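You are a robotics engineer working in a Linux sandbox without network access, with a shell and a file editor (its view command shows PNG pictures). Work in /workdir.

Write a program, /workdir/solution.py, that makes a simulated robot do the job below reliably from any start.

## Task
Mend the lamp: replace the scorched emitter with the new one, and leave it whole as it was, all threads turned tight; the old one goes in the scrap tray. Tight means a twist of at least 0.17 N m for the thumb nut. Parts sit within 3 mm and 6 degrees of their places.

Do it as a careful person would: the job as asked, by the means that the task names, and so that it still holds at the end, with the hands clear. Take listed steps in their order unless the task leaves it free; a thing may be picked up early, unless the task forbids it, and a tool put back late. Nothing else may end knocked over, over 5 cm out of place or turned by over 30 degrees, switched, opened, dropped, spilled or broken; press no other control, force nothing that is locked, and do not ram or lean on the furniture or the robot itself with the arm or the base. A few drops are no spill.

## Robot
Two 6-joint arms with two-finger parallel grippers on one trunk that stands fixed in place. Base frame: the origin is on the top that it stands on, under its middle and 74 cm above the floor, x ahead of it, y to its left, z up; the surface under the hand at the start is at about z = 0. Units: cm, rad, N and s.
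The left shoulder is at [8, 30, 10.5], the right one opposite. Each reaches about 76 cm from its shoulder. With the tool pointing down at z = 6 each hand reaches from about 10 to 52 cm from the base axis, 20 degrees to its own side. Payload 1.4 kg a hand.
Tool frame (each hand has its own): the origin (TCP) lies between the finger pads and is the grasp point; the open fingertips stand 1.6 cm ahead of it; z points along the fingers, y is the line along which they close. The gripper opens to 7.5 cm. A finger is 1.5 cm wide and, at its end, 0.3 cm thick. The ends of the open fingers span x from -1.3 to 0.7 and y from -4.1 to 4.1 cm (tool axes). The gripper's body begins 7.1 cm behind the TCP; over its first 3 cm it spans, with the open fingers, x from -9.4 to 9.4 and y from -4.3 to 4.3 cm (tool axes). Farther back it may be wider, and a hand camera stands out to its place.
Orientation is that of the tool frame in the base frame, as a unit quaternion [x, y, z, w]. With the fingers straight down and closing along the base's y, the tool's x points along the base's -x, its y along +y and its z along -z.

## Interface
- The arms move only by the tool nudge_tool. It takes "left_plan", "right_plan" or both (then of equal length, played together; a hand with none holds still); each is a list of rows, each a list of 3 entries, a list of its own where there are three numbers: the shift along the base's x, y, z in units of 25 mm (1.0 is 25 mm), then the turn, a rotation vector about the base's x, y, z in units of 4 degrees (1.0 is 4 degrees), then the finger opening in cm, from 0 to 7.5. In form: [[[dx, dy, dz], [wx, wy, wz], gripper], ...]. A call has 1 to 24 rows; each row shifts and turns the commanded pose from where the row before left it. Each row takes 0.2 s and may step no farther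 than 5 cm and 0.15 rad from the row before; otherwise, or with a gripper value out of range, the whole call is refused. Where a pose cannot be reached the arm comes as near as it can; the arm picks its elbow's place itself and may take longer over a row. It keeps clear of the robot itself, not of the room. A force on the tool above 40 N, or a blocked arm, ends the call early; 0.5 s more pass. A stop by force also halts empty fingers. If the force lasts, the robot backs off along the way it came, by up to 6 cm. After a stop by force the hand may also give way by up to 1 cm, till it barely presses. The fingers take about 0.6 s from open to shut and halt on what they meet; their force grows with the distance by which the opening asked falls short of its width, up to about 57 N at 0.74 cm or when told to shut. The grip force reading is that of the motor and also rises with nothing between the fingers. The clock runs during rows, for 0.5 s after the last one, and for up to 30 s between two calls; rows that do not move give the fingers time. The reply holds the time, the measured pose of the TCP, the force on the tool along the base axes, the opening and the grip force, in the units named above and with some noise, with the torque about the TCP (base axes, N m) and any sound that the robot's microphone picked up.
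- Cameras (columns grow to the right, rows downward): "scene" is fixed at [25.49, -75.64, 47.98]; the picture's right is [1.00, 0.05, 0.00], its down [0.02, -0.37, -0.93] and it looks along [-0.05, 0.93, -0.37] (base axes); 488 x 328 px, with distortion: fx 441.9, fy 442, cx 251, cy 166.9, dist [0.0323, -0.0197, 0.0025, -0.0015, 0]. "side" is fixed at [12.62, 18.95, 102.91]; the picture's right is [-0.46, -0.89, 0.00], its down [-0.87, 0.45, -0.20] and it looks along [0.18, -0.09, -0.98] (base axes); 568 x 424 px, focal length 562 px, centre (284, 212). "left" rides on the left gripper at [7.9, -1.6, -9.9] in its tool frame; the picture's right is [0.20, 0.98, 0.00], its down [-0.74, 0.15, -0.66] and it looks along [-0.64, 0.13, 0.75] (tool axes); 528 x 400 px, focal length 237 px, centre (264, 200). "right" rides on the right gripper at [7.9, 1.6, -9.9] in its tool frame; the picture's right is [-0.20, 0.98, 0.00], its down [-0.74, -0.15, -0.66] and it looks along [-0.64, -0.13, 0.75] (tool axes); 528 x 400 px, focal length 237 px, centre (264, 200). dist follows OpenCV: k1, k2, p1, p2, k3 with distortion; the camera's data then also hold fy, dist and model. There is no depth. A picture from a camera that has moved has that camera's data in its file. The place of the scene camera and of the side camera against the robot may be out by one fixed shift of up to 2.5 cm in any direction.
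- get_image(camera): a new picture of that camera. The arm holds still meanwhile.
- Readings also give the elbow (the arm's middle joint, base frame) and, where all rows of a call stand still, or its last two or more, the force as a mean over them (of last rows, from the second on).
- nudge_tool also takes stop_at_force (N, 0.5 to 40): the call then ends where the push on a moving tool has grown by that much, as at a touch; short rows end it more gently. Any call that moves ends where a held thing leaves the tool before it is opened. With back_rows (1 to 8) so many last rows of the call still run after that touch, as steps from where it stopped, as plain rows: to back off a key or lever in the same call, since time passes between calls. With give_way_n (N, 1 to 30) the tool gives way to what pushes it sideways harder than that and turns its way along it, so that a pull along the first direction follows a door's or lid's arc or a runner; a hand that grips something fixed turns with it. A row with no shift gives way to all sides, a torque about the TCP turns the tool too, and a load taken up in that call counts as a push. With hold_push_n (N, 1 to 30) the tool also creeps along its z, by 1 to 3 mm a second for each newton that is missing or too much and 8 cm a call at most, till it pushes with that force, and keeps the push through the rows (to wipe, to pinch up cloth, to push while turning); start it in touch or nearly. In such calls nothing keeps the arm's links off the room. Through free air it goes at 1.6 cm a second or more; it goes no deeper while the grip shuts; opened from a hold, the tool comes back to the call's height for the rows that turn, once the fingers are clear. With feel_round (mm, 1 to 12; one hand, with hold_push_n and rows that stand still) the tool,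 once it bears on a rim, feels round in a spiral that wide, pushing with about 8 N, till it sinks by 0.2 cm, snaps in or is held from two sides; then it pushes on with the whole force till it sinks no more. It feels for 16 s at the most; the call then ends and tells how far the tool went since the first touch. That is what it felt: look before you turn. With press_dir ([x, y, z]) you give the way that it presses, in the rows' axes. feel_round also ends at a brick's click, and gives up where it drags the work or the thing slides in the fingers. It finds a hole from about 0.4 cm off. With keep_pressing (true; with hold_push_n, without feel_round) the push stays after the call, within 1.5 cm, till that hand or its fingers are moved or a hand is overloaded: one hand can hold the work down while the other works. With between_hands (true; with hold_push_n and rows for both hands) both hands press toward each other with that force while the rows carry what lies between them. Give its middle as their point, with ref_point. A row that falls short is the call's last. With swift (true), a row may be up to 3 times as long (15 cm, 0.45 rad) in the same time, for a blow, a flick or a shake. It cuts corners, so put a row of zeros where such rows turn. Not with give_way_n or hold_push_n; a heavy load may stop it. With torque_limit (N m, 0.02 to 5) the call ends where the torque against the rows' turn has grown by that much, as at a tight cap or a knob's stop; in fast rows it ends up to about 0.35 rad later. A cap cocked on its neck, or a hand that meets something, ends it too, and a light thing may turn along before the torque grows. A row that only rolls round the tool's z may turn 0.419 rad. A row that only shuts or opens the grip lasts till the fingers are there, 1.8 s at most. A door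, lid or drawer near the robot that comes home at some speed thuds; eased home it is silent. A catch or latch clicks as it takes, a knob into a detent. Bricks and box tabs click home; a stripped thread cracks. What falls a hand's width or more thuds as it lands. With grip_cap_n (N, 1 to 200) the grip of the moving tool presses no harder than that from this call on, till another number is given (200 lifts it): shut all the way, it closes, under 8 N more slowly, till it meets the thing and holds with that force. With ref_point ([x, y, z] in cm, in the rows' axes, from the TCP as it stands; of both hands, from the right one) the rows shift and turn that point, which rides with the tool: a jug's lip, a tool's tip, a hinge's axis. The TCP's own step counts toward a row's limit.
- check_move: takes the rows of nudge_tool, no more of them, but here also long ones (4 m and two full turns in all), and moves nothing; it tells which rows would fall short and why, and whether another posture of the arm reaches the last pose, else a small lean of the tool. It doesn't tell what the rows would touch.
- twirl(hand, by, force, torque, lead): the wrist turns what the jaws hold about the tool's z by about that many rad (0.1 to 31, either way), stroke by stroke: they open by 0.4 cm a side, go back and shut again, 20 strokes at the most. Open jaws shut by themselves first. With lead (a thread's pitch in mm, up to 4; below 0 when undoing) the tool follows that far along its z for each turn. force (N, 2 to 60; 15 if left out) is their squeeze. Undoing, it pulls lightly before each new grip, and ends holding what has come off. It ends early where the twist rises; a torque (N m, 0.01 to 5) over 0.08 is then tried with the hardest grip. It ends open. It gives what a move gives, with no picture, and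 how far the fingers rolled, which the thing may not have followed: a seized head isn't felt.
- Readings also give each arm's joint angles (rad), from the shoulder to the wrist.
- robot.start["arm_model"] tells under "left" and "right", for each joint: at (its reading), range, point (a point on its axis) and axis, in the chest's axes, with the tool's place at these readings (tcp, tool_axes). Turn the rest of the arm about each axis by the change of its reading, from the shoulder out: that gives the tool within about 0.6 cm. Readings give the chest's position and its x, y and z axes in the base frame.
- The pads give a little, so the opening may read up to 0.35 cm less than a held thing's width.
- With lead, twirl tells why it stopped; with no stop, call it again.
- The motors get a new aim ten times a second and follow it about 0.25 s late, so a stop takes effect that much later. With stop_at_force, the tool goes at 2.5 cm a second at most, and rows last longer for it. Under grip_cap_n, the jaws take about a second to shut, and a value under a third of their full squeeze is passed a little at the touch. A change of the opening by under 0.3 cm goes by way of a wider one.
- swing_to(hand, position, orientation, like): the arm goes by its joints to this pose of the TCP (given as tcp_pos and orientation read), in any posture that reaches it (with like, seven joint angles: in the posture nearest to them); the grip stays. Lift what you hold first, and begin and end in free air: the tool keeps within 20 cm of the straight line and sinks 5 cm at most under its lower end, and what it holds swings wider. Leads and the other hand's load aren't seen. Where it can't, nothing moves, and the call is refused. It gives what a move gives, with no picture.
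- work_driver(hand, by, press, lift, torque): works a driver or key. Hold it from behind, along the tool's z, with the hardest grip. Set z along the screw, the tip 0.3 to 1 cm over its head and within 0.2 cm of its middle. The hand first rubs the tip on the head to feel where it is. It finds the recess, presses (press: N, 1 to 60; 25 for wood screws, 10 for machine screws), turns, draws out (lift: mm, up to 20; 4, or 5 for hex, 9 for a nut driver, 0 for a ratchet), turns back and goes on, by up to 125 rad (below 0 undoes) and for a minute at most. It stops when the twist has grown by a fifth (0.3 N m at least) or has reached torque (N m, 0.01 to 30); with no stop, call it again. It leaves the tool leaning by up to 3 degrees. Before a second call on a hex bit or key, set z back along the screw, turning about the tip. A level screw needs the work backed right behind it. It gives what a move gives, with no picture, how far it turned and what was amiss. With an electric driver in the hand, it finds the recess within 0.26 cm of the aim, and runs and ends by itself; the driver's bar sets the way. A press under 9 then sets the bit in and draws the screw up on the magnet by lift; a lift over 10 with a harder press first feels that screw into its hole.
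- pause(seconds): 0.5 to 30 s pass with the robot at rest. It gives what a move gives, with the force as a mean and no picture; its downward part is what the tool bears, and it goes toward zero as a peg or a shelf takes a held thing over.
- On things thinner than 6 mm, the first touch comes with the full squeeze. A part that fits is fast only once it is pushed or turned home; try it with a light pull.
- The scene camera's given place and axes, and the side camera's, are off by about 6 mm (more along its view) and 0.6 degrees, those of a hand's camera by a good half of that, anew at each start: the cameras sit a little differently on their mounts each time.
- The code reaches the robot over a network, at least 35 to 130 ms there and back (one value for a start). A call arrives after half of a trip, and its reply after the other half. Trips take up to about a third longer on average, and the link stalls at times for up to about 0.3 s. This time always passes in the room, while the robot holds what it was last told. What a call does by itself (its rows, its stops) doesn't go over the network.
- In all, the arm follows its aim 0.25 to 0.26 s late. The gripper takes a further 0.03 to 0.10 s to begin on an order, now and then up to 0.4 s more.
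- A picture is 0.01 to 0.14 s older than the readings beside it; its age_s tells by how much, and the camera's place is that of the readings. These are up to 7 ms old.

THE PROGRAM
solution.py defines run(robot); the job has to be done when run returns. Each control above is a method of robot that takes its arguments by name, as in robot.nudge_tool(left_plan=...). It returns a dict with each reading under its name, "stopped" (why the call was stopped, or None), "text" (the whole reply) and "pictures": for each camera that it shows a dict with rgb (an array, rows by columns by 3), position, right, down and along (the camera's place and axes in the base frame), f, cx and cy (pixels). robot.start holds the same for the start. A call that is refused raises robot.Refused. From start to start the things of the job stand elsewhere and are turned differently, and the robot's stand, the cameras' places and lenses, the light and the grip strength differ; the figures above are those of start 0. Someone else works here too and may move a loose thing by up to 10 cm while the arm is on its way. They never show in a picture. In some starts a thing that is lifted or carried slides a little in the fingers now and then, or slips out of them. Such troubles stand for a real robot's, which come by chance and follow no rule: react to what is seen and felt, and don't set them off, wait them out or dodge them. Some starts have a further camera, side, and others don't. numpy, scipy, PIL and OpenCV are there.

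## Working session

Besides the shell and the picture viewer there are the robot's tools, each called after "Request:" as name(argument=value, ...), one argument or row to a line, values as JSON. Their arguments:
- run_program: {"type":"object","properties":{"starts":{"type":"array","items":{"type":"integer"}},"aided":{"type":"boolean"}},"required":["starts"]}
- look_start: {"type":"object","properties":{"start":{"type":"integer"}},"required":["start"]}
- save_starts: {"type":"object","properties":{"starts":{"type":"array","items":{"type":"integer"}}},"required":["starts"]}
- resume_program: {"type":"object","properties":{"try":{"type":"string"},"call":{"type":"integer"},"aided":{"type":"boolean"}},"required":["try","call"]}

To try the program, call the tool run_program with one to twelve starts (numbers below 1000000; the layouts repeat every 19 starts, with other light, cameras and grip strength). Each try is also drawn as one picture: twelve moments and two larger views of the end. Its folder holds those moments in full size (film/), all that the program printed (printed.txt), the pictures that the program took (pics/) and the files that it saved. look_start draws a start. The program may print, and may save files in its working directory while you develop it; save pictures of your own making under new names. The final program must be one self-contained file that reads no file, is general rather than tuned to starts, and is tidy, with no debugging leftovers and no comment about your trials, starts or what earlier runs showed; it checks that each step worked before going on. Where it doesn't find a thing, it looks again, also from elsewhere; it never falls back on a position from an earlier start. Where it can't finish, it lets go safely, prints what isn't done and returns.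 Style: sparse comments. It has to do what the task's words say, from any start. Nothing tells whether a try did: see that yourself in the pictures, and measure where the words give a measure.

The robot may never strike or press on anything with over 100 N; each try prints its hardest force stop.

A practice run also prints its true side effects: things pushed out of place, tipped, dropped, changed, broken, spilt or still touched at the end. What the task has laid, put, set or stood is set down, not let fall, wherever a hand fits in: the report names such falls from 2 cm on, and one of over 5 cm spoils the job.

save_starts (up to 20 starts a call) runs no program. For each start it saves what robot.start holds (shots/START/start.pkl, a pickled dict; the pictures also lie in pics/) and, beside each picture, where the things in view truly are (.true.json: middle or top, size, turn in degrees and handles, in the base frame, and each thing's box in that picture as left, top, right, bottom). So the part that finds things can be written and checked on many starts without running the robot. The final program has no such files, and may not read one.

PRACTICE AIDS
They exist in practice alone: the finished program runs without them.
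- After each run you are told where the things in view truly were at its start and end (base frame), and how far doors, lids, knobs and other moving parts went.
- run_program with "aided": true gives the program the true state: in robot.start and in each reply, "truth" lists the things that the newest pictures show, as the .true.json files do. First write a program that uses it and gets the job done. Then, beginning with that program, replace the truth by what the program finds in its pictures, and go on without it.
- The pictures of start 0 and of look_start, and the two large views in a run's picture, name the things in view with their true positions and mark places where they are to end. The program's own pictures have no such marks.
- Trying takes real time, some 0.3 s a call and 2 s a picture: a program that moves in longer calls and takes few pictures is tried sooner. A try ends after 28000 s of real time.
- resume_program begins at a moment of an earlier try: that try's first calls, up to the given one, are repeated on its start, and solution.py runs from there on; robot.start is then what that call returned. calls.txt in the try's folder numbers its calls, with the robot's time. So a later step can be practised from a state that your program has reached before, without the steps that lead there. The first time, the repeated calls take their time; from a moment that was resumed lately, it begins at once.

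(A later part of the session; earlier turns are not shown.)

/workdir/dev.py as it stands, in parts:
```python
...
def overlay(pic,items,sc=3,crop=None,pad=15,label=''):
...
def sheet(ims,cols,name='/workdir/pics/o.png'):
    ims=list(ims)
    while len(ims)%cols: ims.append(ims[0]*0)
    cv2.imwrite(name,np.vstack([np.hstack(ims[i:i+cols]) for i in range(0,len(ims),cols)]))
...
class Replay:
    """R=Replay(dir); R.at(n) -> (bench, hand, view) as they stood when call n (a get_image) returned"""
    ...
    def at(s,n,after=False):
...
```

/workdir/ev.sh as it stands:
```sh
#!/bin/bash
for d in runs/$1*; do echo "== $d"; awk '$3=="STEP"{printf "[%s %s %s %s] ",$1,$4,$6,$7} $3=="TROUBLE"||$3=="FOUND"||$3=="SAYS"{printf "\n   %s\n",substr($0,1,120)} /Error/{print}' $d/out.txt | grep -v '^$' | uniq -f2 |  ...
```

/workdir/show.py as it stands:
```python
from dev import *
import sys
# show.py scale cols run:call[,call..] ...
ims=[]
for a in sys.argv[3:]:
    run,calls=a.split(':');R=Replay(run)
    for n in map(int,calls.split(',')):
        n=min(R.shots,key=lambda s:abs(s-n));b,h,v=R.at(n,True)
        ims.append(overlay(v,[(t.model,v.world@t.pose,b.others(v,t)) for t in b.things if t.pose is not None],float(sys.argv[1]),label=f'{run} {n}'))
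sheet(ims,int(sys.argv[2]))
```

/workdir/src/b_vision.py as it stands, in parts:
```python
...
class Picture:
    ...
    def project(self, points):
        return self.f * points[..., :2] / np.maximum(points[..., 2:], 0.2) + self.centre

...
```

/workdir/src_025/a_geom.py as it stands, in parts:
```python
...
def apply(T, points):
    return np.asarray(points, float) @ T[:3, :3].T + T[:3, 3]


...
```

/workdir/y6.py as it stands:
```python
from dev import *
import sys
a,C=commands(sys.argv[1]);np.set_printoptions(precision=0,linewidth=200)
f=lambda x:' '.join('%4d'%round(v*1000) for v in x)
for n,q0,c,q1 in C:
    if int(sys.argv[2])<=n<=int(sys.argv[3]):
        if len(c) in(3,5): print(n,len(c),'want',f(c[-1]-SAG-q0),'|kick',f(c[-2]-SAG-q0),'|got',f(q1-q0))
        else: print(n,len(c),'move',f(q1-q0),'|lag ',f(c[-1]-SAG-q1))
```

Request:
run_program(
  starts=[200,201,202,203,204,205,206,207,208,209,210,211],
)

```text
start 200: the program ran to its end; ended at 823 s after 452 calls; force stops 0; side effects: none; picture: runs/027_start200/film.png
truly, at the start (base frame, cm): new emitter middle [18.1, -0.6, 0.6], turned 56.0 degrees; window frame middle [28.8, -5.5, 6.7], turned -90.0 degrees; thumb nut middle [28.8, -2.1, 7.9], turned -90.0 degrees; thumb nut middle [28.8, -8.9, 7.9], turned -90.0 degrees; scorched emitter middle [28.8, -5.5, 5.6], turned -90.0 degrees; lamp scrap top [23.1, -20.2, 0.4], turned -175.0 degrees; scrap tray middle [23.1, -20.2, 1.5], turned -175.0 degrees; leaflet middle [58.1, 4.6, 13.3], turned -95.0 degrees
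truly, at the end (base frame, cm): new emitter middle [28.8, -5.5, 5.6], turned 90.0 degrees; window frame middle [28.8, -5.5, 6.7], turned -89.0 degrees; thumb nut middle [28.8, -2.1, 7.9], turned 73.0 degrees; thumb nut middle [28.8, -8.9, 7.9], turned 66.0 degrees; scorched emitter middle [22.9, -20.4, 1.0], turned -102.0 degrees; lamp scrap top [23.1, -20.2, 0.4], turned -175.0 degrees; scrap tray middle [23.1, -20.2, 1.5], turned -175.0 degrees; check valve middle [25.8, -59.5, 1.5], turned -90.0 degrees; check valve middle [26.4, -64.5, 1.5], turned -90.0 degrees; tip board middle [35.8, -64.5, 0.9], turned -90.0 degrees; check valve middle [25.8, -69.5, 1.5], turned -90.0 degrees
The lamp is mended.

start 201: the program ran to its end; ended at 865 s after 462 calls; force stops 0; side effects: none; picture: runs/027_start201/film.png
truly, at the start (base frame, cm): new emitter middle [39.0, 28.8, 0.6], turned 58.0 degrees; window frame middle [33.8, 19.5, 6.7], turned -90.0 degrees; thumb nut middle [33.8, 22.9, 7.9], turned -90.0 degrees; thumb nut middle [33.8, 16.1, 7.9], turned -90.0 degrees; scorched emitter middle [33.8, 19.5, 5.6], turned -90.0 degrees; dosing tip middle [40.8, -35.3, 2.6], turned -90.0 degrees; dosing tip middle [40.8, -39.5, 2.6], turned -90.0 degrees; check valve middle [30.8, -34.5, 1.5], turned -90.0 degrees; tip board middle [40.8, -39.5, 0.9], turned -90.0 degrees; check valve middle [31.4, -39.5, 1.5], turned -90.0 degrees; dosing tip middle [40.8, -43.7, 2.6], turned -90.0 degrees; check valve middle [30.8, -44.5, 1.5], turned -90.0 degrees; scrap tray middle [34.8, -9.5, 1.5], turned -90.0 degrees; leaflet middle [64.6, 17.8, 13.3], turned -82.0 degrees; leaflet middle [62.7, -62.5, 13.3], turned -90.0 degrees
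truly, at the end (base frame, cm): new emitter middle [33.8, 19.5, 5.6], turned -90.0 degrees; window frame middle [33.8, 19.5, 6.7], turned -90.0 degrees; thumb nut middle [33.8, 22.9, 7.9], turned 107.0 degrees; thumb nut middle [33.8, 16.1, 7.9], turned 87.0 degrees; scorched emitter middle [33.3, -9.5, 1.0], turned -159.0 degrees; lamp scrap top [34.8, -9.5, 0.4], turned -90.0 degrees; check valve middle [31.4, -39.5, 1.5], turned -90.0 degrees; check valve middle [30.8, -44.5, 1.5], turned -90.0 degrees; check valve middle [30.8, -34.5, 1.5], turned -90.0 degrees; dosing tip middle [40.8, -39.5, 2.6], turned -90.0 degrees; dosing tip middle [40.8, -43.7, 2.6], turned -90.0 degrees; dosing tip middle [40.8, -35.3, 2.6], turned -90.0 degrees; tip board middle [40.8, -39.5, 0.9], turned -90.0 degrees; scrap tray middle [34.8, -9.5, 1.5], turned -90.0 degrees; leaflet middle [62.7, -62.5, 13.3], turned -90.0 degrees; leaflet middle [64.6, 17.8, 13.3], turned -82.0 degrees
The lamp is mended.

start 202: the program ran to its end; ended at 847 s after 464 calls; force stops 0; side effects: none; picture: runs/027_start202/film.png
truly, at the start (base frame, cm): new emitter middle [20.5, 9.3, 0.6], turned 152.0 degrees; window frame middle [28.8, -5.5, 6.7], turned -90.0 degrees; thumb nut middle [28.8, -2.1, 7.9], turned -90.0 degrees; thumb nut middle [28.8, -8.9, 7.9], turned -90.0 degrees; scorched emitter middle [28.8, -5.5, 5.6], turned -90.0 degrees; lamp scrap top [29.8, -34.5, 0.4], turned -90.0 degrees; scrap tray middle [29.8, -34.5, 1.5], turned -90.0 degrees; leaflet middle [51.9, -3.0, 13.3], turned -88.0 degrees; check valve middle [26.4, -64.5, 1.5], turned -90.0 degrees; check valve middle [25.8, -69.5, 1.5], turned -90.0 degrees
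truly, at the end (base frame, cm): new emitter middle [28.8, -5.5, 5.6], turned 90.0 degrees; window frame middle [28.8, -5.5, 6.7], turned -89.0 degrees; thumb nut middle [28.8, -2.1, 7.9], turned 80.0 degrees; thumb nut middle [28.8, -8.9, 7.9], turned 110.0 degrees; scorched emitter middle [29.9, -34.2, 1.0], turned -114.0 degrees; lamp scrap top [29.8, -34.5, 0.4], turned -90.0 degrees; scrap tray middle [29.8, -34.5, 1.5], turned -90.0 degrees; check valve middle [25.8, -59.5, 1.5], turned -90.0 degrees; check valve middle [26.4, -64.5, 1.5], turned -90.0 degrees; check valve middle [25.8, -69.5, 1.5], turned -90.0 degrees; leaflet middle [51.9, -3.0, 13.3], turned -88.0 degrees
The lamp is mended.

start 203: the program ran to its end; ended at 847 s after 456 calls; force stops 0; side effects: none; picture: runs/027_start203/film.png
truly, at the start (base frame, cm): new emitter middle [39.5, 4.0, 0.6], turned 105.0 degrees; window frame middle [33.8, 19.5, 6.7], turned -90.0 degrees; thumb nut middle [33.8, 22.9, 7.9], turned -90.0 degrees; thumb nut middle [33.8, 16.1, 7.9], turned -90.0 degrees; scorched emitter middle [33.8, 19.5, 5.6], turned -90.0 degrees; lamp scrap top [34.8, -9.5, 0.4], turned -90.0 degrees; dosing tip middle [40.8, -35.3, 2.6], turned -90.0 degrees; dosing tip middle [40.8, -39.5, 2.6], turned -90.0 degrees; check valve middle [30.8, -34.5, 1.5], turned -90.0 degrees; leaflet middle [55.8, 28.7, 13.3], turned -89.0 degrees; tip board middle [40.8, -39.5, 0.9], turned -90.0 degrees; check valve middle [31.4, -39.5, 1.5], turned -90.0 degrees; dosing tip middle [40.8, -43.7, 2.6], turned -90.0 degrees; check valve middle [30.8, -44.5, 1.5], turned -90.0 degrees; scrap tray middle [34.8, -9.5, 1.5], turned -90.0 degrees; leaflet middle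 [62.7, -62.5, 13.3], turned -90.0 degrees
truly, at the end (base frame, cm): new emitter middle [33.8, 19.5, 5.6], turned 90.0 degrees; window frame middle [33.8, 19.6, 6.7], turned -90.0 degrees; thumb nut middle [33.8, 22.9, 7.9], turned 104.0 degrees; thumb nut middle [33.8, 16.1, 7.9], turned 94.0 degrees; scorched emitter middle [34.7, -9.4, 1.0], turned -79.0 degrees; lamp scrap top [34.8, -9.5, 0.4], turned -90.0 degrees; check valve middle [31.4, -39.5, 1.5], turned -90.0 degrees; check valve middle [30.8, -44.5, 1.5], turned -90.0 degrees; check valve middle [30.8, -34.5, 1.5], turned -90.0 degrees; dosing tip middle [40.8, -39.5, 2.6], turned -90.0 degrees; dosing tip middle [40.8, -43.7, 2.6], turned -90.0 degrees; dosing tip middle [40.8, -35.3, 2.6], turned -90.0 degrees; tip board middle [40.8, -39.5, 0.9], turned -90.0 degrees; leaflet middle [55.8, 28.7, 13.3], turned -89.0 degrees; scrap tray middle [34.8, -9.5, 1.5], turned -90.0 degrees; leaflet middle [62.7, -62.5, 13.3], turned -90.0 degrees
The lamp is mended.

start 204: the program ran to its end; ended at 812 s after 440 calls; force stops 0; side effects: none; picture: runs/027_start204/film.png
truly, at the start (base frame, cm): new emitter middle [21.7, 15.6, 0.6], turned -114.0 degrees; window frame middle [33.8, 19.5, 6.7], turned -90.0 degrees; thumb nut middle [33.8, 22.9, 7.9], turned -90.0 degrees; thumb nut middle [33.8, 16.1, 7.9], turned -90.0 degrees; scorched emitter middle [33.8, 19.5, 5.6], turned -90.0 degrees; lamp scrap top [31.7, -7.3, 0.4], turned -170.0 degrees; dosing tip middle [40.8, -35.3, 2.6], turned -90.0 degrees; dosing tip middle [40.8, -39.5, 2.6], turned -90.0 degrees; check valve middle [30.8, -34.5, 1.5], turned -90.0 degrees; tip board middle [40.8, -39.5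, 0.9], turned -90.0 degrees; check valve middle [31.4, -39.5, 1.5], turned -90.0 degrees; dosing tip middle [40.8, -43.7, 2.6], turned -90.0 degrees; leaflet middle [54.5, 18.2, 13.3], turned -93.0 degrees; check valve middle [30.8, -44.5, 1.5], turned -90.0 degrees; scrap tray middle [31.7, -7.3, 1.5], turned -170.0 degrees; leaflet middle [62.7, -62.5, 13.3], turned -90.0 degrees
truly, at the end (base frame, cm): new emitter middle [33.8, 19.5, 5.6], turned -90.0 degrees; window frame middle [33.8, 19.5, 6.7], turned -90.0 degrees; thumb nut middle [33.8, 22.9, 7.9], turned 109.0 degrees; thumb nut middle [33.8, 16.1, 7.9], turned 96.0 degrees; scorched emitter middle [31.5, -6.6, 1.0], turned -131.0 degrees; lamp scrap top [31.7, -7.3, 0.4], turned -170.0 degrees; check valve middle [31.4, -39.5, 1.5], turned -90.0 degrees; check valve middle [30.8, -34.5, 1.5], turned -90.0 degrees; check valve middle [30.8, -44.5, 1.5], turned -90.0 degrees; dosing tip middle [40.8, -39.5, 2.6], turned -90.0 degrees; dosing tip middle [40.8, -35.3, 2.6], turned -90.0 degrees; dosing tip middle [40.8, -43.7, 2.6], turned -90.0 degrees; tip board middle [40.8, -39.5, 0.9], turned -90.0 degrees; scrap tray middle [31.7, -7.3, 1.5], turned -170.0 degrees; leaflet middle [54.5, 18.2, 13.3], turned -93.0 degrees; leaflet middle [62.7, -62.5, 13.3], turned -90.0 degrees
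The lamp is mended.

start 205: the program ran to its end; ended at 819 s after 446 calls; force stops 0; side effects: none; picture: runs/027_start205/film.png
truly, at the start (base frame, cm): new emitter middle [21.4, -9.8, 0.6], turned -14.0 degrees; window frame middle [33.8, -10.5, 6.7], turned -90.0 degrees; thumb nut middle [33.8, -7.1, 7.9], turned -90.0 degrees; thumb nut middle [33.8, -13.9, 7.9], turned -90.0 degrees; scorched emitter middle [33.8, -10.5, 5.6], turned -90.0 degrees; lamp scrap top [26.6, -25.8, 0.4], turned 173.0 degrees; scrap tray middle [26.6, -25.8, 1.5], turned 173.0 degrees; leaflet middle [53.1, -2.2, 13.3], turned -80.0 degrees; check valve middle [31.4, -69.5, 1.5], turned -90.0 degrees
truly, at the end (base frame, cm): new emitter middle [33.8, -10.5, 5.6], turned 90.0 degrees; window frame middle [33.8, -10.4, 6.7], turned -89.0 degrees; thumb nut middle [33.8, -7.1, 7.9], turned 114.0 degrees; thumb nut middle [33.8, -13.9, 7.9], turned 112.0 degrees; scorched emitter middle [26.7, -25.8, 1.0], turned -93.0 degrees; lamp scrap top [26.6, -25.8, 0.4], turned 172.0 degrees; scrap tray middle [26.6, -25.8, 1.5], turned 172.0 degrees; check valve middle [30.8, -64.5, 1.5], turned -90.0 degrees; check valve middle [31.4, -69.5, 1.5], turned -90.0 degrees; check valve middle [30.8, -74.5, 1.5], turned -90.0 degrees
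The lamp is mended.

start 206: the program ran to its end; ended at 803 s after 435 calls; force stops 0; side effects: none; picture: runs/027_start206/film.png
truly, at the start (base frame, cm): new emitter middle [35.4, -3.4, 0.6], turned -17.0 degrees; window frame middle [28.8, -5.5, 6.7], turned -90.0 degrees; thumb nut middle [28.8, -2.1, 7.9], turned -90.0 degrees; thumb nut middle [28.8, -8.9, 7.9], turned -90.0 degrees; scorched emitter middle [28.8, -5.5, 5.6], turned -90.0 degrees; lamp scrap top [34.5, -24.7, 0.4], turned -162.0 degrees; scrap tray middle [34.5, -24.7, 1.5], turned -162.0 degrees; dosing tip middle [35.8, -60.3, 2.6], turned -90.0 degrees; leaflet middle [58.6, -0.4, 13.3], turned -103.0 degrees; check valve middle [25.8, -59.5, 1.5], turned -90.0 degrees; tip board middle [35.8, -64.5, 0.9], turned -90.0 degrees
truly, at the end (base frame, cm): new emitter middle [28.8, -5.5, 5.6], turned 90.0 degrees; window frame middle [28.8, -5.5, 6.7], turned -89.0 degrees; thumb nut middle [28.8, -2.1, 7.9], turned 103.0 degrees; thumb nut middle [28.8, -8.9, 7.9], turned 79.0 degrees; scorched emitter middle [34.5, -23.7, 1.0], turned -92.0 degrees; lamp scrap top [34.5, -24.7, 0.4], turned -162.0 degrees; scrap tray middle [34.5, -24.7, 1.5], turned -162.0 degrees; check valve middle [25.8, -59.5, 1.5], turned -90.0 degrees; dosing tip middle [35.8, -60.3, 2.6], turned -90.0 degrees; check valve middle [26.4, -64.5, 1.5], turned -90.0 degrees; tip board middle [35.8, -64.5, 0.9], turned -90.0 degrees; check valve middle [25.8, -69.5, 1.5], turned -90.0 degrees
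The lamp is mended.

start 207: the program ran to its end; ended at 975 s after 513 calls; force stops 0; side effects: none; picture: runs/027_start207/film.png
truly, at the start (base frame, cm): new emitter middle [42.2, 15.2, 0.6], turned -5.0 degrees; window frame middle [33.8, 19.5, 6.7], turned -90.0 degrees; thumb nut middle [33.8, 22.9, 7.9], turned -90.0 degrees; thumb nut middle [33.8, 16.1, 7.9], turned -90.0 degrees; scorched emitter middle [33.8, 19.5, 5.6], turned -90.0 degrees; lamp scrap top [34.8, -9.5, 0.4], turned -90.0 degrees; dosing tip middle [40.8, -35.3, 2.6], turned -90.0 degrees; dosing tip middle [40.8, -39.5, 2.6], turned -90.0 degrees; check valve middle [30.8, -34.5, 1.5], turned -90.0 degrees; tip board middle [40.8, -39.5, 0.9], turned -90.0 degrees; check valve middle [31.4, -39.5, 1.5], turned -90.0 degrees; dosing tip middle [40.8, -43.7, 2.6], turned -90.0 degrees; check valve middle [30.8, -44.5, 1.5], turned -90.0 degrees; leaflet middle [63.5, 27.6, 13.3], turned -96.0 degrees; scrap tray middle [34.8, -9.5, 1.5], turned -90.0 degrees; leaflet middle [62.7, -62.5, 13.3], turned -90.0 degrees
truly, at the end (base frame, cm): new emitter middle [33.8, 19.5, 5.6], turned -90.0 degrees; window frame middle [33.8, 19.5, 6.7], turned -90.0 degrees; thumb nut middle [33.8, 22.9, 7.9], turned 117.0 degrees; thumb nut middle [33.8, 16.1, 7.9], turned 46.0 degrees; scorched emitter middle [35.0, -9.7, 1.0], turned -78.0 degrees; lamp scrap top [34.8, -9.5, 0.4], turned -90.0 degrees; check valve middle [31.4, -39.5, 1.5], turned -90.0 degrees; check valve middle [30.8, -34.5, 1.5], turned -90.0 degrees; check valve middle [30.8, -44.5, 1.5], turned -90.0 degrees; dosing tip middle [40.8, -39.5, 2.6], turned -90.0 degrees; dosing tip middle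 [40.8, -35.3, 2.6], turned -90.0 degrees; dosing tip middle [40.8, -43.7, 2.6], turned -90.0 degrees; tip board middle [40.8, -39.5, 0.9], turned -90.0 degrees; scrap tray middle [34.8, -9.5, 1.5], turned -90.0 degrees; leaflet middle [63.5, 27.6, 13.3], turned -96.0 degrees; leaflet middle [62.7, -62.5, 13.3], turned -90.0 degrees
The lamp is mended.

start 208: the program ran to its end; ended at 790 s after 452 calls; force stops 0; side effects: none; picture: runs/027_start208/film.png
truly, at the start (base frame, cm): new emitter middle [23.4, -16.1, 0.6], turned 137.0 degrees; window frame middle [28.8, -5.5, 6.7], turned -90.0 degrees; thumb nut middle [28.8, -2.1, 7.9], turned -90.0 degrees; thumb nut middle [28.8, -8.9, 7.9], turned -90.0 degrees; scorched emitter middle [28.8, -5.5, 5.6], turned -90.0 degrees; lamp scrap top [35.7, -22.6, 0.4], turned -14.0 degrees; scrap tray middle [35.7, -22.6, 1.5], turned -14.0 degrees; leaflet middle [54.3, -0.8, 13.3], turned -88.0 degrees; dosing tip middle [35.8, -60.3, 2.6], turned -90.0 degrees; check valve middle [25.8, -59.5, 1.5], turned -90.0 degrees; dosing tip middle [35.8, -64.5, 2.6], turned -90.0 degrees; tip board middle [35.8, -64.5, 0.9], turned -90.0 degrees; check valve middle [26.4, -64.5, 1.5], turned -90.0 degrees; dosing tip middle [35.8, -68.7, 2.6], turned -90.0 degrees
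truly, at the end (base frame, cm): new emitter middle [28.8, -5.5, 5.6], turned -90.0 degrees; window frame middle [28.8, -5.5, 6.7], turned -89.0 degrees; thumb nut middle [28.8, -2.1, 7.9], turned 76.0 degrees; thumb nut middle [28.8, -8.9, 7.9], turned 87.0 degrees; scorched emitter middle [35.7, -22.7, 1.0], turned -89.0 degrees; lamp scrap top [35.7, -22.6, 0.4], turned -14.0 degrees; scrap tray middle [35.7, -22.6, 1.5], turned -14.0 degrees; check valve middle [25.8, -59.5, 1.5], turned -90.0 degrees; dosing tip middle [35.8, -60.3, 2.6], turned -90.0 degrees; check valve middle [26.4, -64.5, 1.5], turned -90.0 degrees; dosing tip middle [35.8, -64.5, 2.6], turned -90.0 degrees; tip board middle [35.8, -64.5, 0.9], turned -90.0 degrees; check valve middle [25.8, -69.5, 1.5], turned -90.0 degrees; dosing tip middle [35.8, -68.7, 2.6], turned -90.0 degrees
The lamp is mended.

start 209: the program ran to its end; ended at 2502 s after 1226 calls; force stops 0; side effects: none; picture: runs/027_start209/film.png
truly, at the start (base frame, cm): new emitter middle [20.9, 11.8, 0.6], turned 94.0 degrees; window frame middle [33.8, 19.5, 6.7], turned -90.0 degrees; thumb nut middle [33.8, 22.9, 7.9], turned -90.0 degrees; thumb nut middle [33.8, 16.1, 7.9], turned -90.0 degrees; scorched emitter middle [33.8, 19.5, 5.6], turned -90.0 degrees; lamp scrap top [34.8, -9.5, 0.4], turned -90.0 degrees; dosing tip middle [40.8, -35.3, 2.6], turned -90.0 degrees; dosing tip middle [40.8, -39.5, 2.6], turned -90.0 degrees; check valve middle [30.8, -34.5, 1.5], turned -90.0 degrees; tip board middle [40.8, -39.5, 0.9], turned -90.0 degrees; check valve middle [31.4, -39.5, 1.5], turned -90.0 degrees; dosing tip middle [40.8, -43.7, 2.6], turned -90.0 degrees; check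 valve middle [30.8, -44.5, 1.5], turned -90.0 degrees; leaflet middle [62.5, 28.1, 13.3], turned -74.0 degrees; scrap tray middle [34.8, -9.5, 1.5], turned -90.0 degrees; leaflet middle [62.7, -62.5, 13.3], turned -90.0 degrees
truly, at the end (base frame, cm): new emitter middle [33.8, 19.5, 5.6], turned 90.0 degrees; window frame middle [33.8, 19.5, 6.7], turned -90.0 degrees; thumb nut middle [32.8, 33.4, 0.8], turned 72.0 degrees; thumb nut middle [22.8, 20.2, 0.8], turned 76.0 degrees; scorched emitter middle [35.0, -8.6, 1.0], turned -77.0 degrees; check valve middle [31.4, -39.5, 1.5], turned -90.0 degrees; check valve middle [30.8, -34.5, 1.5], turned -90.0 degrees; check valve middle [30.8, -44.5, 1.5], turned -90.0 degrees; dosing tip middle [40.8, -39.5, 2.6], turned -90.0 degrees; dosing tip middle [40.8, -35.3, 2.6], turned -90.0 degrees; dosing tip middle [40.8, -43.7, 2.6], turned -90.0 degrees; tip board middle [40.8, -39.5, 0.9], turned -90.0 degrees; leaflet middle [62.5, 28.1, 13.3], turned -74.0 degrees; scrap tray middle [34.6, -8.7, 1.5], turned -88.0 degrees; leaflet middle [62.7, -62.5, 13.3], turned -90.0 degrees
FAILED .py", line 1833, in f
    if Logged.t>LIMIT: raise SystemError('too long')
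                       ^^^^^^^^^^^^^^^^^^^^^^^^^^^^^
SystemError: too long

start 210: the program ran to its end; ended at 941 s after 581 calls; force stops 0; side effects: none; picture: runs/027_start210/film.png
truly, at the start (base frame, cm): new emitter middle [34.2, -22.4, 0.6], turned 10.0 degrees; window frame middle [33.8, -10.5, 6.7], turned -90.0 degrees; thumb nut middle [33.8, -7.1, 7.9], turned -90.0 degrees; thumb nut middle [33.8, -13.9, 7.9], turned -90.0 degrees; lamp scrap top [33.6, -35.7, 0.4], turned -64.0 degrees; scrap tray middle [33.6, -35.7, 1.5], turned -64.0 degrees; leaflet middle [55.6, -2.7, 13.3], turned -73.0 degrees; dosing tip middle [40.8, -65.3, 2.6], turned -90.0 degrees; tip board middle [40.8, -69.5, 0.9], turned -90.0 degrees
truly, at the end (base frame, cm): new emitter middle [34.2, -22.4, 0.6], turned 10.0 degrees; window frame middle [14.8, 0.2, 0.5], turned -82.0 degrees; thumb nut middle [22.9, -7.9, 0.8], turned 65.0 degrees; thumb nut middle [22.9, -16.0, 0.8], turned 63.0 degrees; scorched emitter middle [40.1, -15.9, 1.0], turned -114.0 degrees; lamp scrap top [33.6, -35.7, 0.4], turned -64.0 degrees; scrap tray middle [33.6, -35.7, 1.5], turned -64.0 degrees; dosing tip middle [40.8, -65.3, 2.6], turned -90.0 degrees; tip board middle [40.8, -69.5, 0.9], turned -90.0 degrees; check valve middle [30.8, -74.5, 1.5], turned -90.0 degrees
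Stopped: the scorched emitter could not be gripped. Not done: put the scorched emitter in the scrap tray, fit the new emitter, put the window frame back, screw on the first thumb nut, screw on the second thumb nut, tighten the thumb nuts, check the lamp, check the scrap tray.

start 211: the program ran to its end; ended at 844 s after 483 calls; force stops 0; side effects: none; picture: runs/027_start211/film.png
truly, at the start (base frame, cm): new emitter middle [29.1, 5.1, 0.6], turned 160.0 degrees; window frame middle [28.8, -5.5, 6.7], turned -90.0 degrees; thumb nut middle [28.8, -2.1, 7.9], turned -90.0 degrees; thumb nut middle [28.8, -8.9, 7.9], turned -90.0 degrees; scorched emitter middle [28.8, -5.5, 5.6], turned -90.0 degrees; lamp scrap top [35.4, -24.6, 0.4], turned -7.0 degrees; scrap tray middle [35.4, -24.6, 1.5], turned -7.0 degrees; leaflet middle [54.6, 6.9, 13.3], turned -79.0 degrees; check valve middle [25.8, -59.5, 1.5], turned -90.0 degrees; check valve middle [26.4, -64.5, 1.5], turned -90.0 degrees; check valve middle [25.8, -69.5, 1.5], turned -90.0 degrees
truly, at the end (base frame, cm): new emitter middle [28.8, -5.5, 5.6], turned -90.0 degrees; window frame middle [28.8, -5.5, 6.7], turned -89.0 degrees; thumb nut middle [28.8, -2.1, 7.9], turned 101.0 degrees; thumb nut middle [28.8, -8.9, 7.9], turned 86.0 degrees; scorched emitter middle [35.3, -24.5, 1.0], turned -93.0 degrees; lamp scrap top [35.4, -24.6, 0.4], turned -7.0 degrees; scrap tray middle [35.4, -24.6, 1.5], turned -7.0 degrees; check valve middle [25.8, -59.5, 1.5], turned -90.0 degrees; check valve middle [26.4, -64.5, 1.5], turned -90.0 degrees; tip board middle [35.8, -64.5, 0.9], turned -90.0 degrees; check valve middle [25.8, -69.5, 1.5], turned -90.0 degrees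; leaflet middle [54.6, 6.9, 13.3], turned -79.0 degrees
The lamp is mended.
```

```bash
cd /workdir; cp -r src src_027; ./ev.sh 027_start209 30 | cut -c1-150; ./ev.sh 027_start210 20 | cut -c1-150; grep -E "TROUBLE|FOUND" runs/027_start20[0-8]/out.txt runs/027_start211/out.txt | cut -c10-130
```

```text
== runs/027_start209
[27 take the first] [86 take the second] [142 lift the window] [156 put scorched emitter] [173 fit new emitter] [214 put window frame] [241 screw the 
   264 497 FOUND thumb nut [33.97 33.2   0.  ] 80 0
   303 574 FOUND thumb nut [33.95 32.95  0.  ] 83 0
   315 601 FOUND thumb nut [33.95 33.17  0.  ] 83 0
   354 680 FOUND thumb nut [33.94 33.    0.  ] 89 0
   392 758 FOUND thumb nut [33.93 32.95  0.  ] 94 0
   400 776 FOUND thumb nut [33.96 33.19  0.  ] 95 0
   412 801 FOUND thumb nut [33.98 33.18  0.  ] 95 0
   444 868 FOUND thumb nut [33.94 33.03  0.  ] 95 0
   472 927 FOUND thumb nut [33.97 33.09  0.2 ] 95 10
   484 951 FOUND thumb nut [33.98 33.14  0.  ] 94 0
   522 1028 FOUND thumb nut [33.91 32.99  0.  ] 99 0
   522 1028 TROUBLE the thumb nut could not be gripped
   562 1110 FOUND thumb nut [33.94 33.01  0.  ] 105 0
   570 1128 FOUND thumb nut [33.88 33.18  0.  ] 98 0
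   590 1171 FOUND thumb nut [33.95 33.17  0.  ] 99 0
   630 1255 FOUND thumb nut [33.96 32.99  0.  ] 102 0
   662 1322 FOUND thumb nut [33.83 33.05 -0.02] 100 10
   701 1403 FOUND thumb nut [33.88 33.02  0.  ] 94 0
   709 1421 FOUND thumb nut [33.95 33.15  0.  ] 97 0
   721 1447 FOUND thumb nut [33.9  33.13  0.  ] 95 0
   729 1464 FOUND thumb nut [33.97 33.14  0.  ] 96 0
   737 1480 FOUND thumb nut [33.99 33.18  0.  ] 92 0
   776 1560 FOUND thumb nut [33.94 32.95  0.  ] 95 0
   788 1587 FOUND thumb nut [33.9  33.12  0.  ] 88 0
   827 1665 FOUND thumb nut [33.92 33.01  0.  ] 94 0
   839 1692 FOUND thumb nut [34.   33.19  0.  ] 92 0
   877 1770 FOUND thumb nut [33.92 33.02  0.  ] 95 0
   889 1797 FOUND thumb nut [33.91 33.11  0.  ] 95 0
   889 1797 TROUBLE the thumb nut could not be gripped
== runs/027_start210
[24 take the first] [76 take the second] [127 lift the window] [142 put scorched emitter] 
   151 337 SAYS ['stopped in row 10 (right hand): the held thing left the tool; the commanded pose is now the measured one'
   152 338 TROUBLE the scorched emitter slipped out
   156 345 FOUND scorched emitter [ 41.17 -16.45   1.39] -24 172
   200 387 TROUBLE the scorched emitter could not be gripped
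   329 560 FOUND scorched emitter [ 41.06 -16.28   1.3 ] 156 172
   334 577 FOUND scorched emitter [ 41.08 -16.23   1.5 ] 156 171
   378 683 FOUND scorched emitter [ 41.24 -16.41   1.47] 156 171
   382 696 FOUND scorched emitter [ 41.1  -16.22   1.39] 156 171
   386 707 FOUND scorched emitter [ 41.13 -16.29   1.44] 156 171
   390 719 FOUND scorched emitter [ 41.09 -16.23   1.43] 156 171
   412 773 FOUND scorched emitter [ 41.23 -16.34   1.56] -24 171
   438 800 TROUBLE the scorched emitter could not be gripped
start200/out.txt:451 820 FOUND scorched emitter [ 23.65 -20.75   2.97] -103 157
start201/out.txt:460 857 FOUND scorched emitter [32.97 -9.25  0.93] -68 0
start203/out.txt:166 376 FOUND scorched emitter [36.26 -9.44  1.6 ] 10 180
start203/out.txt:454 839 FOUND scorched emitter [ 37.18 -11.83   1.23] 26 127
start204/out.txt:438 805 FOUND scorched emitter [31.41 -7.26  0.95] -42 1
start205/out.txt:299 579 TROUBLE stopped in row 5 (right hand): the held thing left the tool; the commanded pose is now t
start206/out.txt:169 368 FOUND scorched emitter [ 33.79 -23.75   1.6 ] -2 180
start207/out.txt:179 381 FOUND scorched emitter [36.78 -9.49  0.39] 12 0
start207/out.txt:218 431 FOUND window frame [14.25 12.08 -0.02] -4 0
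start207/out.txt:511 967 FOUND scorched emitter [35.99 -9.35  2.8 ] 16 167
start211/out.txt:170 367 TROUBLE the new emitter slipped out
start211/out.txt:172 369 TROUBLE stopped in row 1 (right hand): the held thing left the tool; the commanded pose is now t
start211/out.txt:176 376 FOUND new emitter [30.05  4.77 -0.01] -110 0
start211/out.txt:188 391 TROUBLE the new emitter is stuck
```

```bash
cd /workdir && awk '$1>=241 && $1<=270' runs/027_start209/out.txt | grep -v "False" | cut -c1-110 | uniq -w 12| head -30; awk '$1>=241 && $1<=250' runs/027_start209/out.txt | head -5; python3 show.py 1.2 3 027_start209:245,267,264 027_start210:156,162,198
```

```text
241 452 lamp 0.65 245 [ 0.06  0.03  0.09 -0.1  -0.05  0.22]
241 452 seated window frame [-0.05  0.04  0.02 -0.11  0.65 -0.25]
241 452 judge window frame True 0.75 1.0 0.96 74 [34.7  19.28  6.22] 1
241 452 STEP screw on the first thumb nut
242 453 grip thumb nut 0.09 1.4 [33.97 33.02  1.82] -0.02 0.0
244 458 judge thumb nut True 0.53 0.64 1.0 17 [33.95 33.11  0.04] 7
244 458 grip thumb nut 2.62 1.4 [33.22 33.1   1.84] -0.01 0.84
246 462 judge thumb nut True 0.47 0.68 1.0 11 [33.69 33.07 -0.33] 13
246 462 grip thumb nut 0.32 1.4 [34.25 33.1   2.11] -0.0 0.23
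248 466 judge thumb nut True 0.69 0.78 1.0 27 [33.85 33.    0.13] 3
248 466 grip thumb nut 2.62 1.4 [33.23 33.07  1.84] 0.0 0.84
250 470 judge thumb nut True 0.54 0.65 1.0 23 [34.16 33.12  1.62] 169
250 470 grip thumb nut 2.29 1.4 [33.22 33.12  1.68] 0.0 0.84
252 472 judge thumb nut True 0.54 0.64 1.0 25 [34.17 33.05  1.65] 169
254 474 judge thumb nut True 0.57 0.68 1.0 24 [33.87 33.01  0.04] 0
256 478 judge thumb nut True 0.59 0.74 1.0 23 [33.69 33.16 -0.01] 0
258 484 judge thumb nut True 0.65 0.78 1.0 27 [33.79 33.22 -0.48] 0
260 488 judge thumb nut True 0.58 0.72 1.0 20 [34.06 32.9   0.05] 11
262 492 judge thumb nut True 0.52 0.73 1.0 17 [33.98 32.93 -0.02] 7
264 497 judge thumb nut True 0.64 0.76 1.0 27 [33.95 33.16 -0.15] 1
264 497 FOUND thumb nut [33.97 33.2   0.  ] 80 0
264 497 grip thumb nut 0.09 1.4 [34.07 33.23  1.82] 0.22 0.0
266 500 judge thumb nut True 0.55 0.64 1.0 18 [33.93 33.05  0.12] 8
268 504 judge thumb nut True 0.58 0.77 1.0 22 [33.85 33.   -0.23] 0
270 509 judge thumb nut True 0.56 0.71 1.0 20 [33.86 32.99 -0.13] 0
241 452 lamp 0.65 245 [ 0.06  0.03  0.09 -0.1  -0.05  0.22]
241 452 seated window frame [-0.05  0.04  0.02 -0.11  0.65 -0.25]
241 452 judge window frame True 0.75 1.0 0.96 74 [34.7  19.28  6.22] 1
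241 452 STEP screw on the first thumb nut
242 453 grip thumb nut 0.09 1.4 [33.97 33.02  1.82] -0.02 0.0
```

View /workdir/pics/o.png

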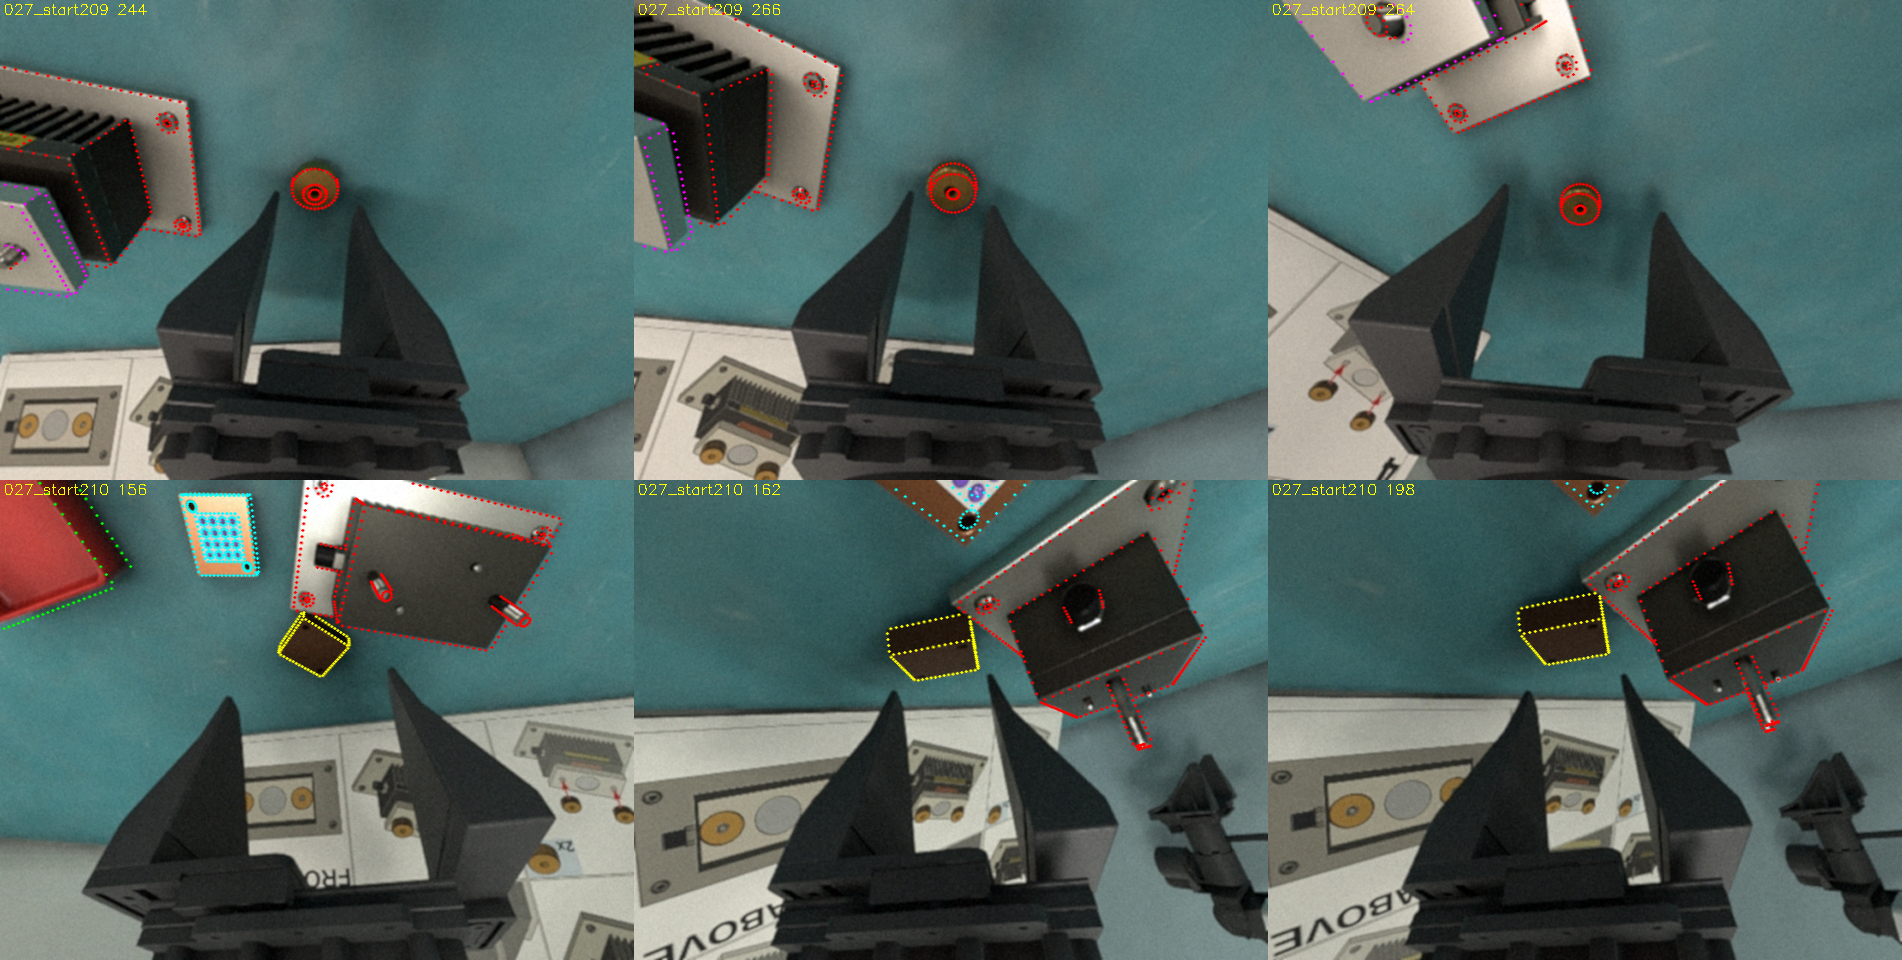

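```bash
cd /workdir && awk '$1>=156 && $1<=204' runs/027_start210/out.txt | cut -c1-110 | uniq -w 10| head -32; python3 y6.py 027_start210 156 178; cat > y21.py <<'E'
from dev import *
import sys
ims=[]
R=Replay('027_start209')
for n in (244,246,248,250,258,260,262,264):
    b,h,v=R.at(n);T=v.world@b.nuts[0].pose;c=v.project(apply(T,(0,0,.6))).astype(int);box=[c[0]-35,c[1]-35,c[0]+35,c[1]+35]
    ims+=[overlay(v,[],5,box,label=f'{n}')]
sheet([np.clip(i*1.6,0,255).astype(np.uint8) for i in ims],4)
E
python3 y21.py
```

```text
156 345 judge scorched emitter True 0.64 0.72 0.98 28 [ 41.17 -16.45   1.39] 172
156 345 FOUND scorched emitter [ 41.17 -16.45   1.39] -24 172
156 345 grip scorched emitter 2.53 0.7 [ 40.95 -17.03   2.27] 1.15 0.67
158 350 judge scorched emitter True 0.7 0.64 0.99 37 [ 41.24 -16.33   1.51] 171
160 351 judge scorched emitter True 0.68 0.64 0.99 35 [ 41.17 -16.22   1.54] 171
162 353 judge scorched emitter True 0.72 0.66 0.99 39 [ 41.24 -16.24   1.52] 171
164 355 judge scorched emitter False 0.68 0.3 0.99 32 [ 41.09 -16.15   1.58] 171
166 357 judge scorched emitter True 0.68 0.69 1.0 36 [ 41.22 -16.25   1.58] 171
168 358 judge scorched emitter True 0.64 0.65 0.99 32 [ 41.17 -16.22   1.52] 171
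170 360 judge scorched emitter True 0.69 0.65 0.99 36 [ 41.19 -16.2    1.49] 171
172 362 judge scorched emitter False 0.6 0.26 0.98 26 [ 41.13 -16.08   1.56] 171
174 363 judge scorched emitter True 0.71 0.69 1.0 39 [ 41.25 -16.26   1.61] 171
176 365 judge scorched emitter True 0.7 0.67 1.0 37 [ 41.22 -16.27   1.54] 171
178 367 judge scorched emitter False 0.63 0.3 0.98 27 [ 41.1  -16.09   1.57] 171
180 369 judge scorched emitter True 0.65 0.69 1.0 33 [ 41.28 -16.3    1.57] 171
182 371 judge scorched emitter True 0.7 0.66 1.0 37 [ 41.24 -16.26   1.6 ] 171
184 372 judge scorched emitter False 0.64 0.33 0.98 28 [ 41.07 -16.13   1.54] 171
186 374 judge scorched emitter True 0.65 0.69 0.99 33 [ 41.25 -16.31   1.54] 171
188 376 judge scorched emitter True 0.68 0.65 0.99 35 [ 41.18 -16.2    1.47] 171
190 378 judge scorched emitter False 0.66 0.26 0.98 30 [ 41.08 -16.05   1.57] 171
192 380 judge scorched emitter True 0.62 0.67 1.0 30 [ 41.31 -16.27   1.6 ] 171
194 381 judge scorched emitter True 0.71 0.65 1.0 38 [ 41.24 -16.21   1.57] 171
196 383 judge scorched emitter False 0.67 0.31 0.99 32 [ 41.15 -16.03   1.6 ] 171
198 385 judge scorched emitter True 0.72 0.7 1.0 40 [ 41.29 -16.24   1.57] 171
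200 387 judge scorched emitter True 0.66 0.65 0.99 33 [ 41.19 -16.29   1.53] 171
200 387 TROUBLE the scorched emitter could not be gripped
201 390 grip scorched emitter 2.41 0.7 [ 40.97 -16.89   2.18] 1.14 0.67
203 392 judge scorched emitter True 0.69 0.62 0.99 36 [ 41.16 -16.34   1.49] 171
157 16 move -205 -235  675 -747 -597 -833 |lag    -7   20   14  -17  -18  -12
159 5 want   11   12  -32   29   14   10 |kick   21   55  -49   46   29   40 |got    9   15  -33   28   16   13
161 5 want    0    0    0    4  -13   -6 |kick    0    0    0   33  -28  -32 |got   -2    0    0    0   -9   -4
163 5 want   16   37   65  -85   12   18 |kick   16   37   65  -85   12   18 |got   11   14   49  -66    3    5
165 5 want  -14  -43  -94  122   -6  -19 |kick  -14  -43  -94  122   -6  -19 |got   -5  -26  -73  101    0   -7
167 5 want    0   11   20  -27    0    0 |kick    0   52   37  -44    0    0 |got    1   11   28  -28    0    0
169 3 want    0    0    0  -10    4    7 |kick    0    0    0  -45   32   31 |got    0    0    0   -9    6    7
171 5 want   10   36   64  -85   -5   18 |kick   10   36   64  -85   -5   18 |got    4   14   50  -73    0    4
173 5 want  -14  -44  -96  126   -7  -19 |kick  -14  -44  -96  126   -7  -19 |got   -7  -25  -76  108    0  -14
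175 5 want    0    7   23  -32   -4   10 |kick    0   46   39  -49  -25   38 |got    0    7   27  -35    0    9
177 5 want   15   39   61  -83    9   22 |kick   15   39   61  -83    9   22 |got    7   16   49  -69    0   12
```

View /workdir/pics/o.png

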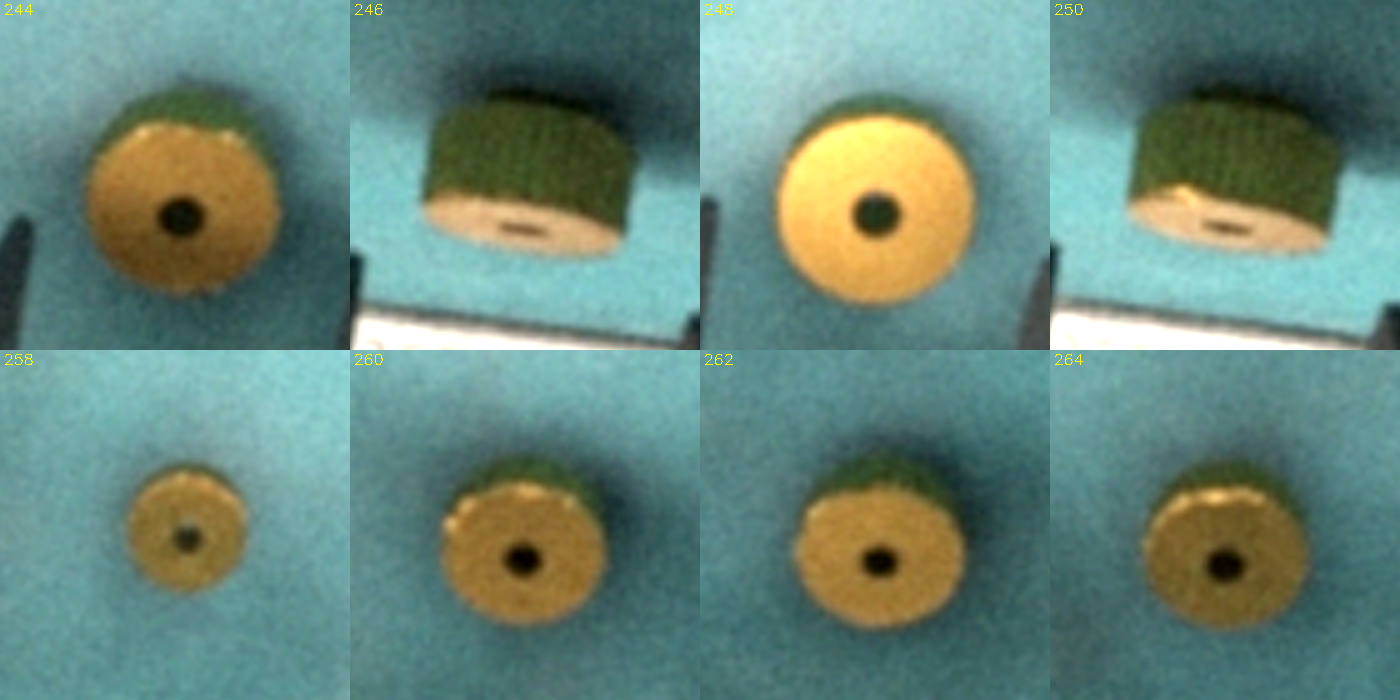

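```bash
cd /workdir && awk '$1>=158 && $1<=172' runs/027_start210/out.txt | cut -c1-100; awk '$1==244||$1==248||$1==266' runs/027_start209/out.txt | cut -c1-100; grep -E " at | closed " runs/027_start210/out.txt | tail -8; sed -n '/^16[6-9]\|^17[0-9]\|^18[0-9]/p' runs/027_start211/out.txt | grep -v judge | cut -c1-150;  awk '$1>=294 && $1<=304' runs/027_start205/out.txt | grep -v "judge\|lamp" | cut -c1-150
```

```text
158 350 judge scorched emitter True 0.7 0.64 0.99 37 [ 41.24 -16.33   1.51] 171
158 350 judge scorched emitter True 0.55 0.66 0.99 20 [ 41.79 -15.47   1.04] 172
158 350 judge scorched emitter False 0.34 0.6 1.0 8 [ 41.05 -16.34   0.32] 9
158 350 judge scorched emitter False 0.32 0.7 0.99 -1 [ 41.64 -15.4   -0.14] 8
160 351 judge scorched emitter True 0.68 0.64 0.99 35 [ 41.17 -16.22   1.54] 171
162 353 judge scorched emitter True 0.72 0.66 0.99 39 [ 41.24 -16.24   1.52] 171
164 355 judge scorched emitter False 0.68 0.3 0.99 32 [ 41.09 -16.15   1.58] 171
166 357 judge scorched emitter True 0.68 0.69 1.0 36 [ 41.22 -16.25   1.58] 171
166 357 judge scorched emitter True 0.52 0.7 1.0 16 [ 41.74 -15.44   1.02] 172
166 357 judge scorched emitter False 0.34 0.68 1.0 7 [ 41.02 -16.27   0.39] 9
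166 357 judge scorched emitter False 0.29 0.75 0.99 -7 [ 41.62 -15.28  -0.21] 9
168 358 judge scorched emitter True 0.64 0.65 0.99 32 [ 41.17 -16.22   1.52] 171
170 360 judge scorched emitter True 0.69 0.65 0.99 36 [ 41.19 -16.2    1.49] 171
172 362 judge scorched emitter False 0.6 0.26 0.98 26 [ 41.13 -16.08   1.56] 171
244 458 judge thumb nut True 0.53 0.64 1.0 17 [33.95 33.11  0.04] 7
244 458 judge thumb nut True 0.42 0.79 1.0 9 [34.02 33.1   1.4 ] 171
244 458 grip thumb nut 2.62 1.4 [33.22 33.1   1.84] -0.01 0.84
248 466 judge thumb nut True 0.69 0.78 1.0 27 [33.85 33.    0.13] 3
248 466 judge thumb nut True 0.54 0.98 1.0 18 [33.97 33.06  1.32] 172
248 466 grip thumb nut 2.62 1.4 [33.23 33.07  1.84] 0.0 0.84
266 500 judge thumb nut True 0.55 0.64 1.0 18 [33.93 33.05  0.12] 8
266 500 judge thumb nut True 0.39 0.75 1.0 7 [33.92 32.99  1.6 ] 171
266 500 judge thumb nut True 0.56 0.77 1.0 20 [33.96 33.02 -0.12] 0
266 500 judge thumb nut True 0.56 0.77 1.0 20 [33.93 33.01 -0.07] 0
266 500 judge thumb nut True 0.55 0.75 1.0 20 [33.92 33.01 -0.05] 0
266 500 judge thumb nut True 0.54 0.8 1.0 18 [34.02 33.04 -0.21] 0
266 500 judge thumb nut True 0.56 0.79 1.0 20 [33.92 33.01 -0.05] 0
266 500 judge thumb nut True 0.56 0.76 1.0 20 [33.91 33.   -0.04] 0
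266 500 judge thumb nut True 0.55 0.78 1.0 20 [33.93 33.01 -0.07] 0
266 500 judge thumb nut True 0.56 0.78 1.0 20 [33.92 33.01 -0.05] 0
134 310 at [-0.06  0.04 -0.1   0.05 -0.29 -0.32]
135 311 closed 4.32 4.38
147 330 at [-0.1   0.02 -0.17  0.12 -0.34 -0.03]
149 332 closed 3.56 3.6
167 363 at [-0.11 -0.07 -0.35 -0.52 -0.04 -0.03]
169 365 closed 3.53 3.6
170 367 TROUBLE the new emitter slipped out
171 368 SAYS ['stopped in row 1 (right hand): the held thing left the tool; the commanded pose is now the measured one']
172 369 TROUBLE stopped in row 1 (right hand): the held thing left the tool; the commanded pose is now the measured one
176 376 FOUND new emitter [30.05  4.77 -0.01] -110 0
176 376 grip new emitter 0.02 1.4 [30.14  4.74  1.81] -0.35 0.0
184 386 at [-0.11  0.27 -0.53 -1.05 -0.24 -0.18]
186 389 closed 3.56 3.6
188 391 TROUBLE the new emitter is stuck
295 574 miss [ 0.01 -0.01  0.45 -0.35 -0.33 -0.  ]
297 576 miss [ 0.03 -0.04 -0.05 -0.08 -0.72 -0.  ]
297 576 caught [0.04 0.04 0.02] -0.04 0.7
298 578 SAYS ['stopped in row 5 (right hand): the held thing left the tool; the commanded pose is now the measured one']
299 579 TROUBLE stopped in row 5 (right hand): the held thing left the tool; the commanded pose is now the measured one
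302 584 nut 0.61 0.589 [-0.12  0.05 -2.37  0.5  -0.11  0.11]
```

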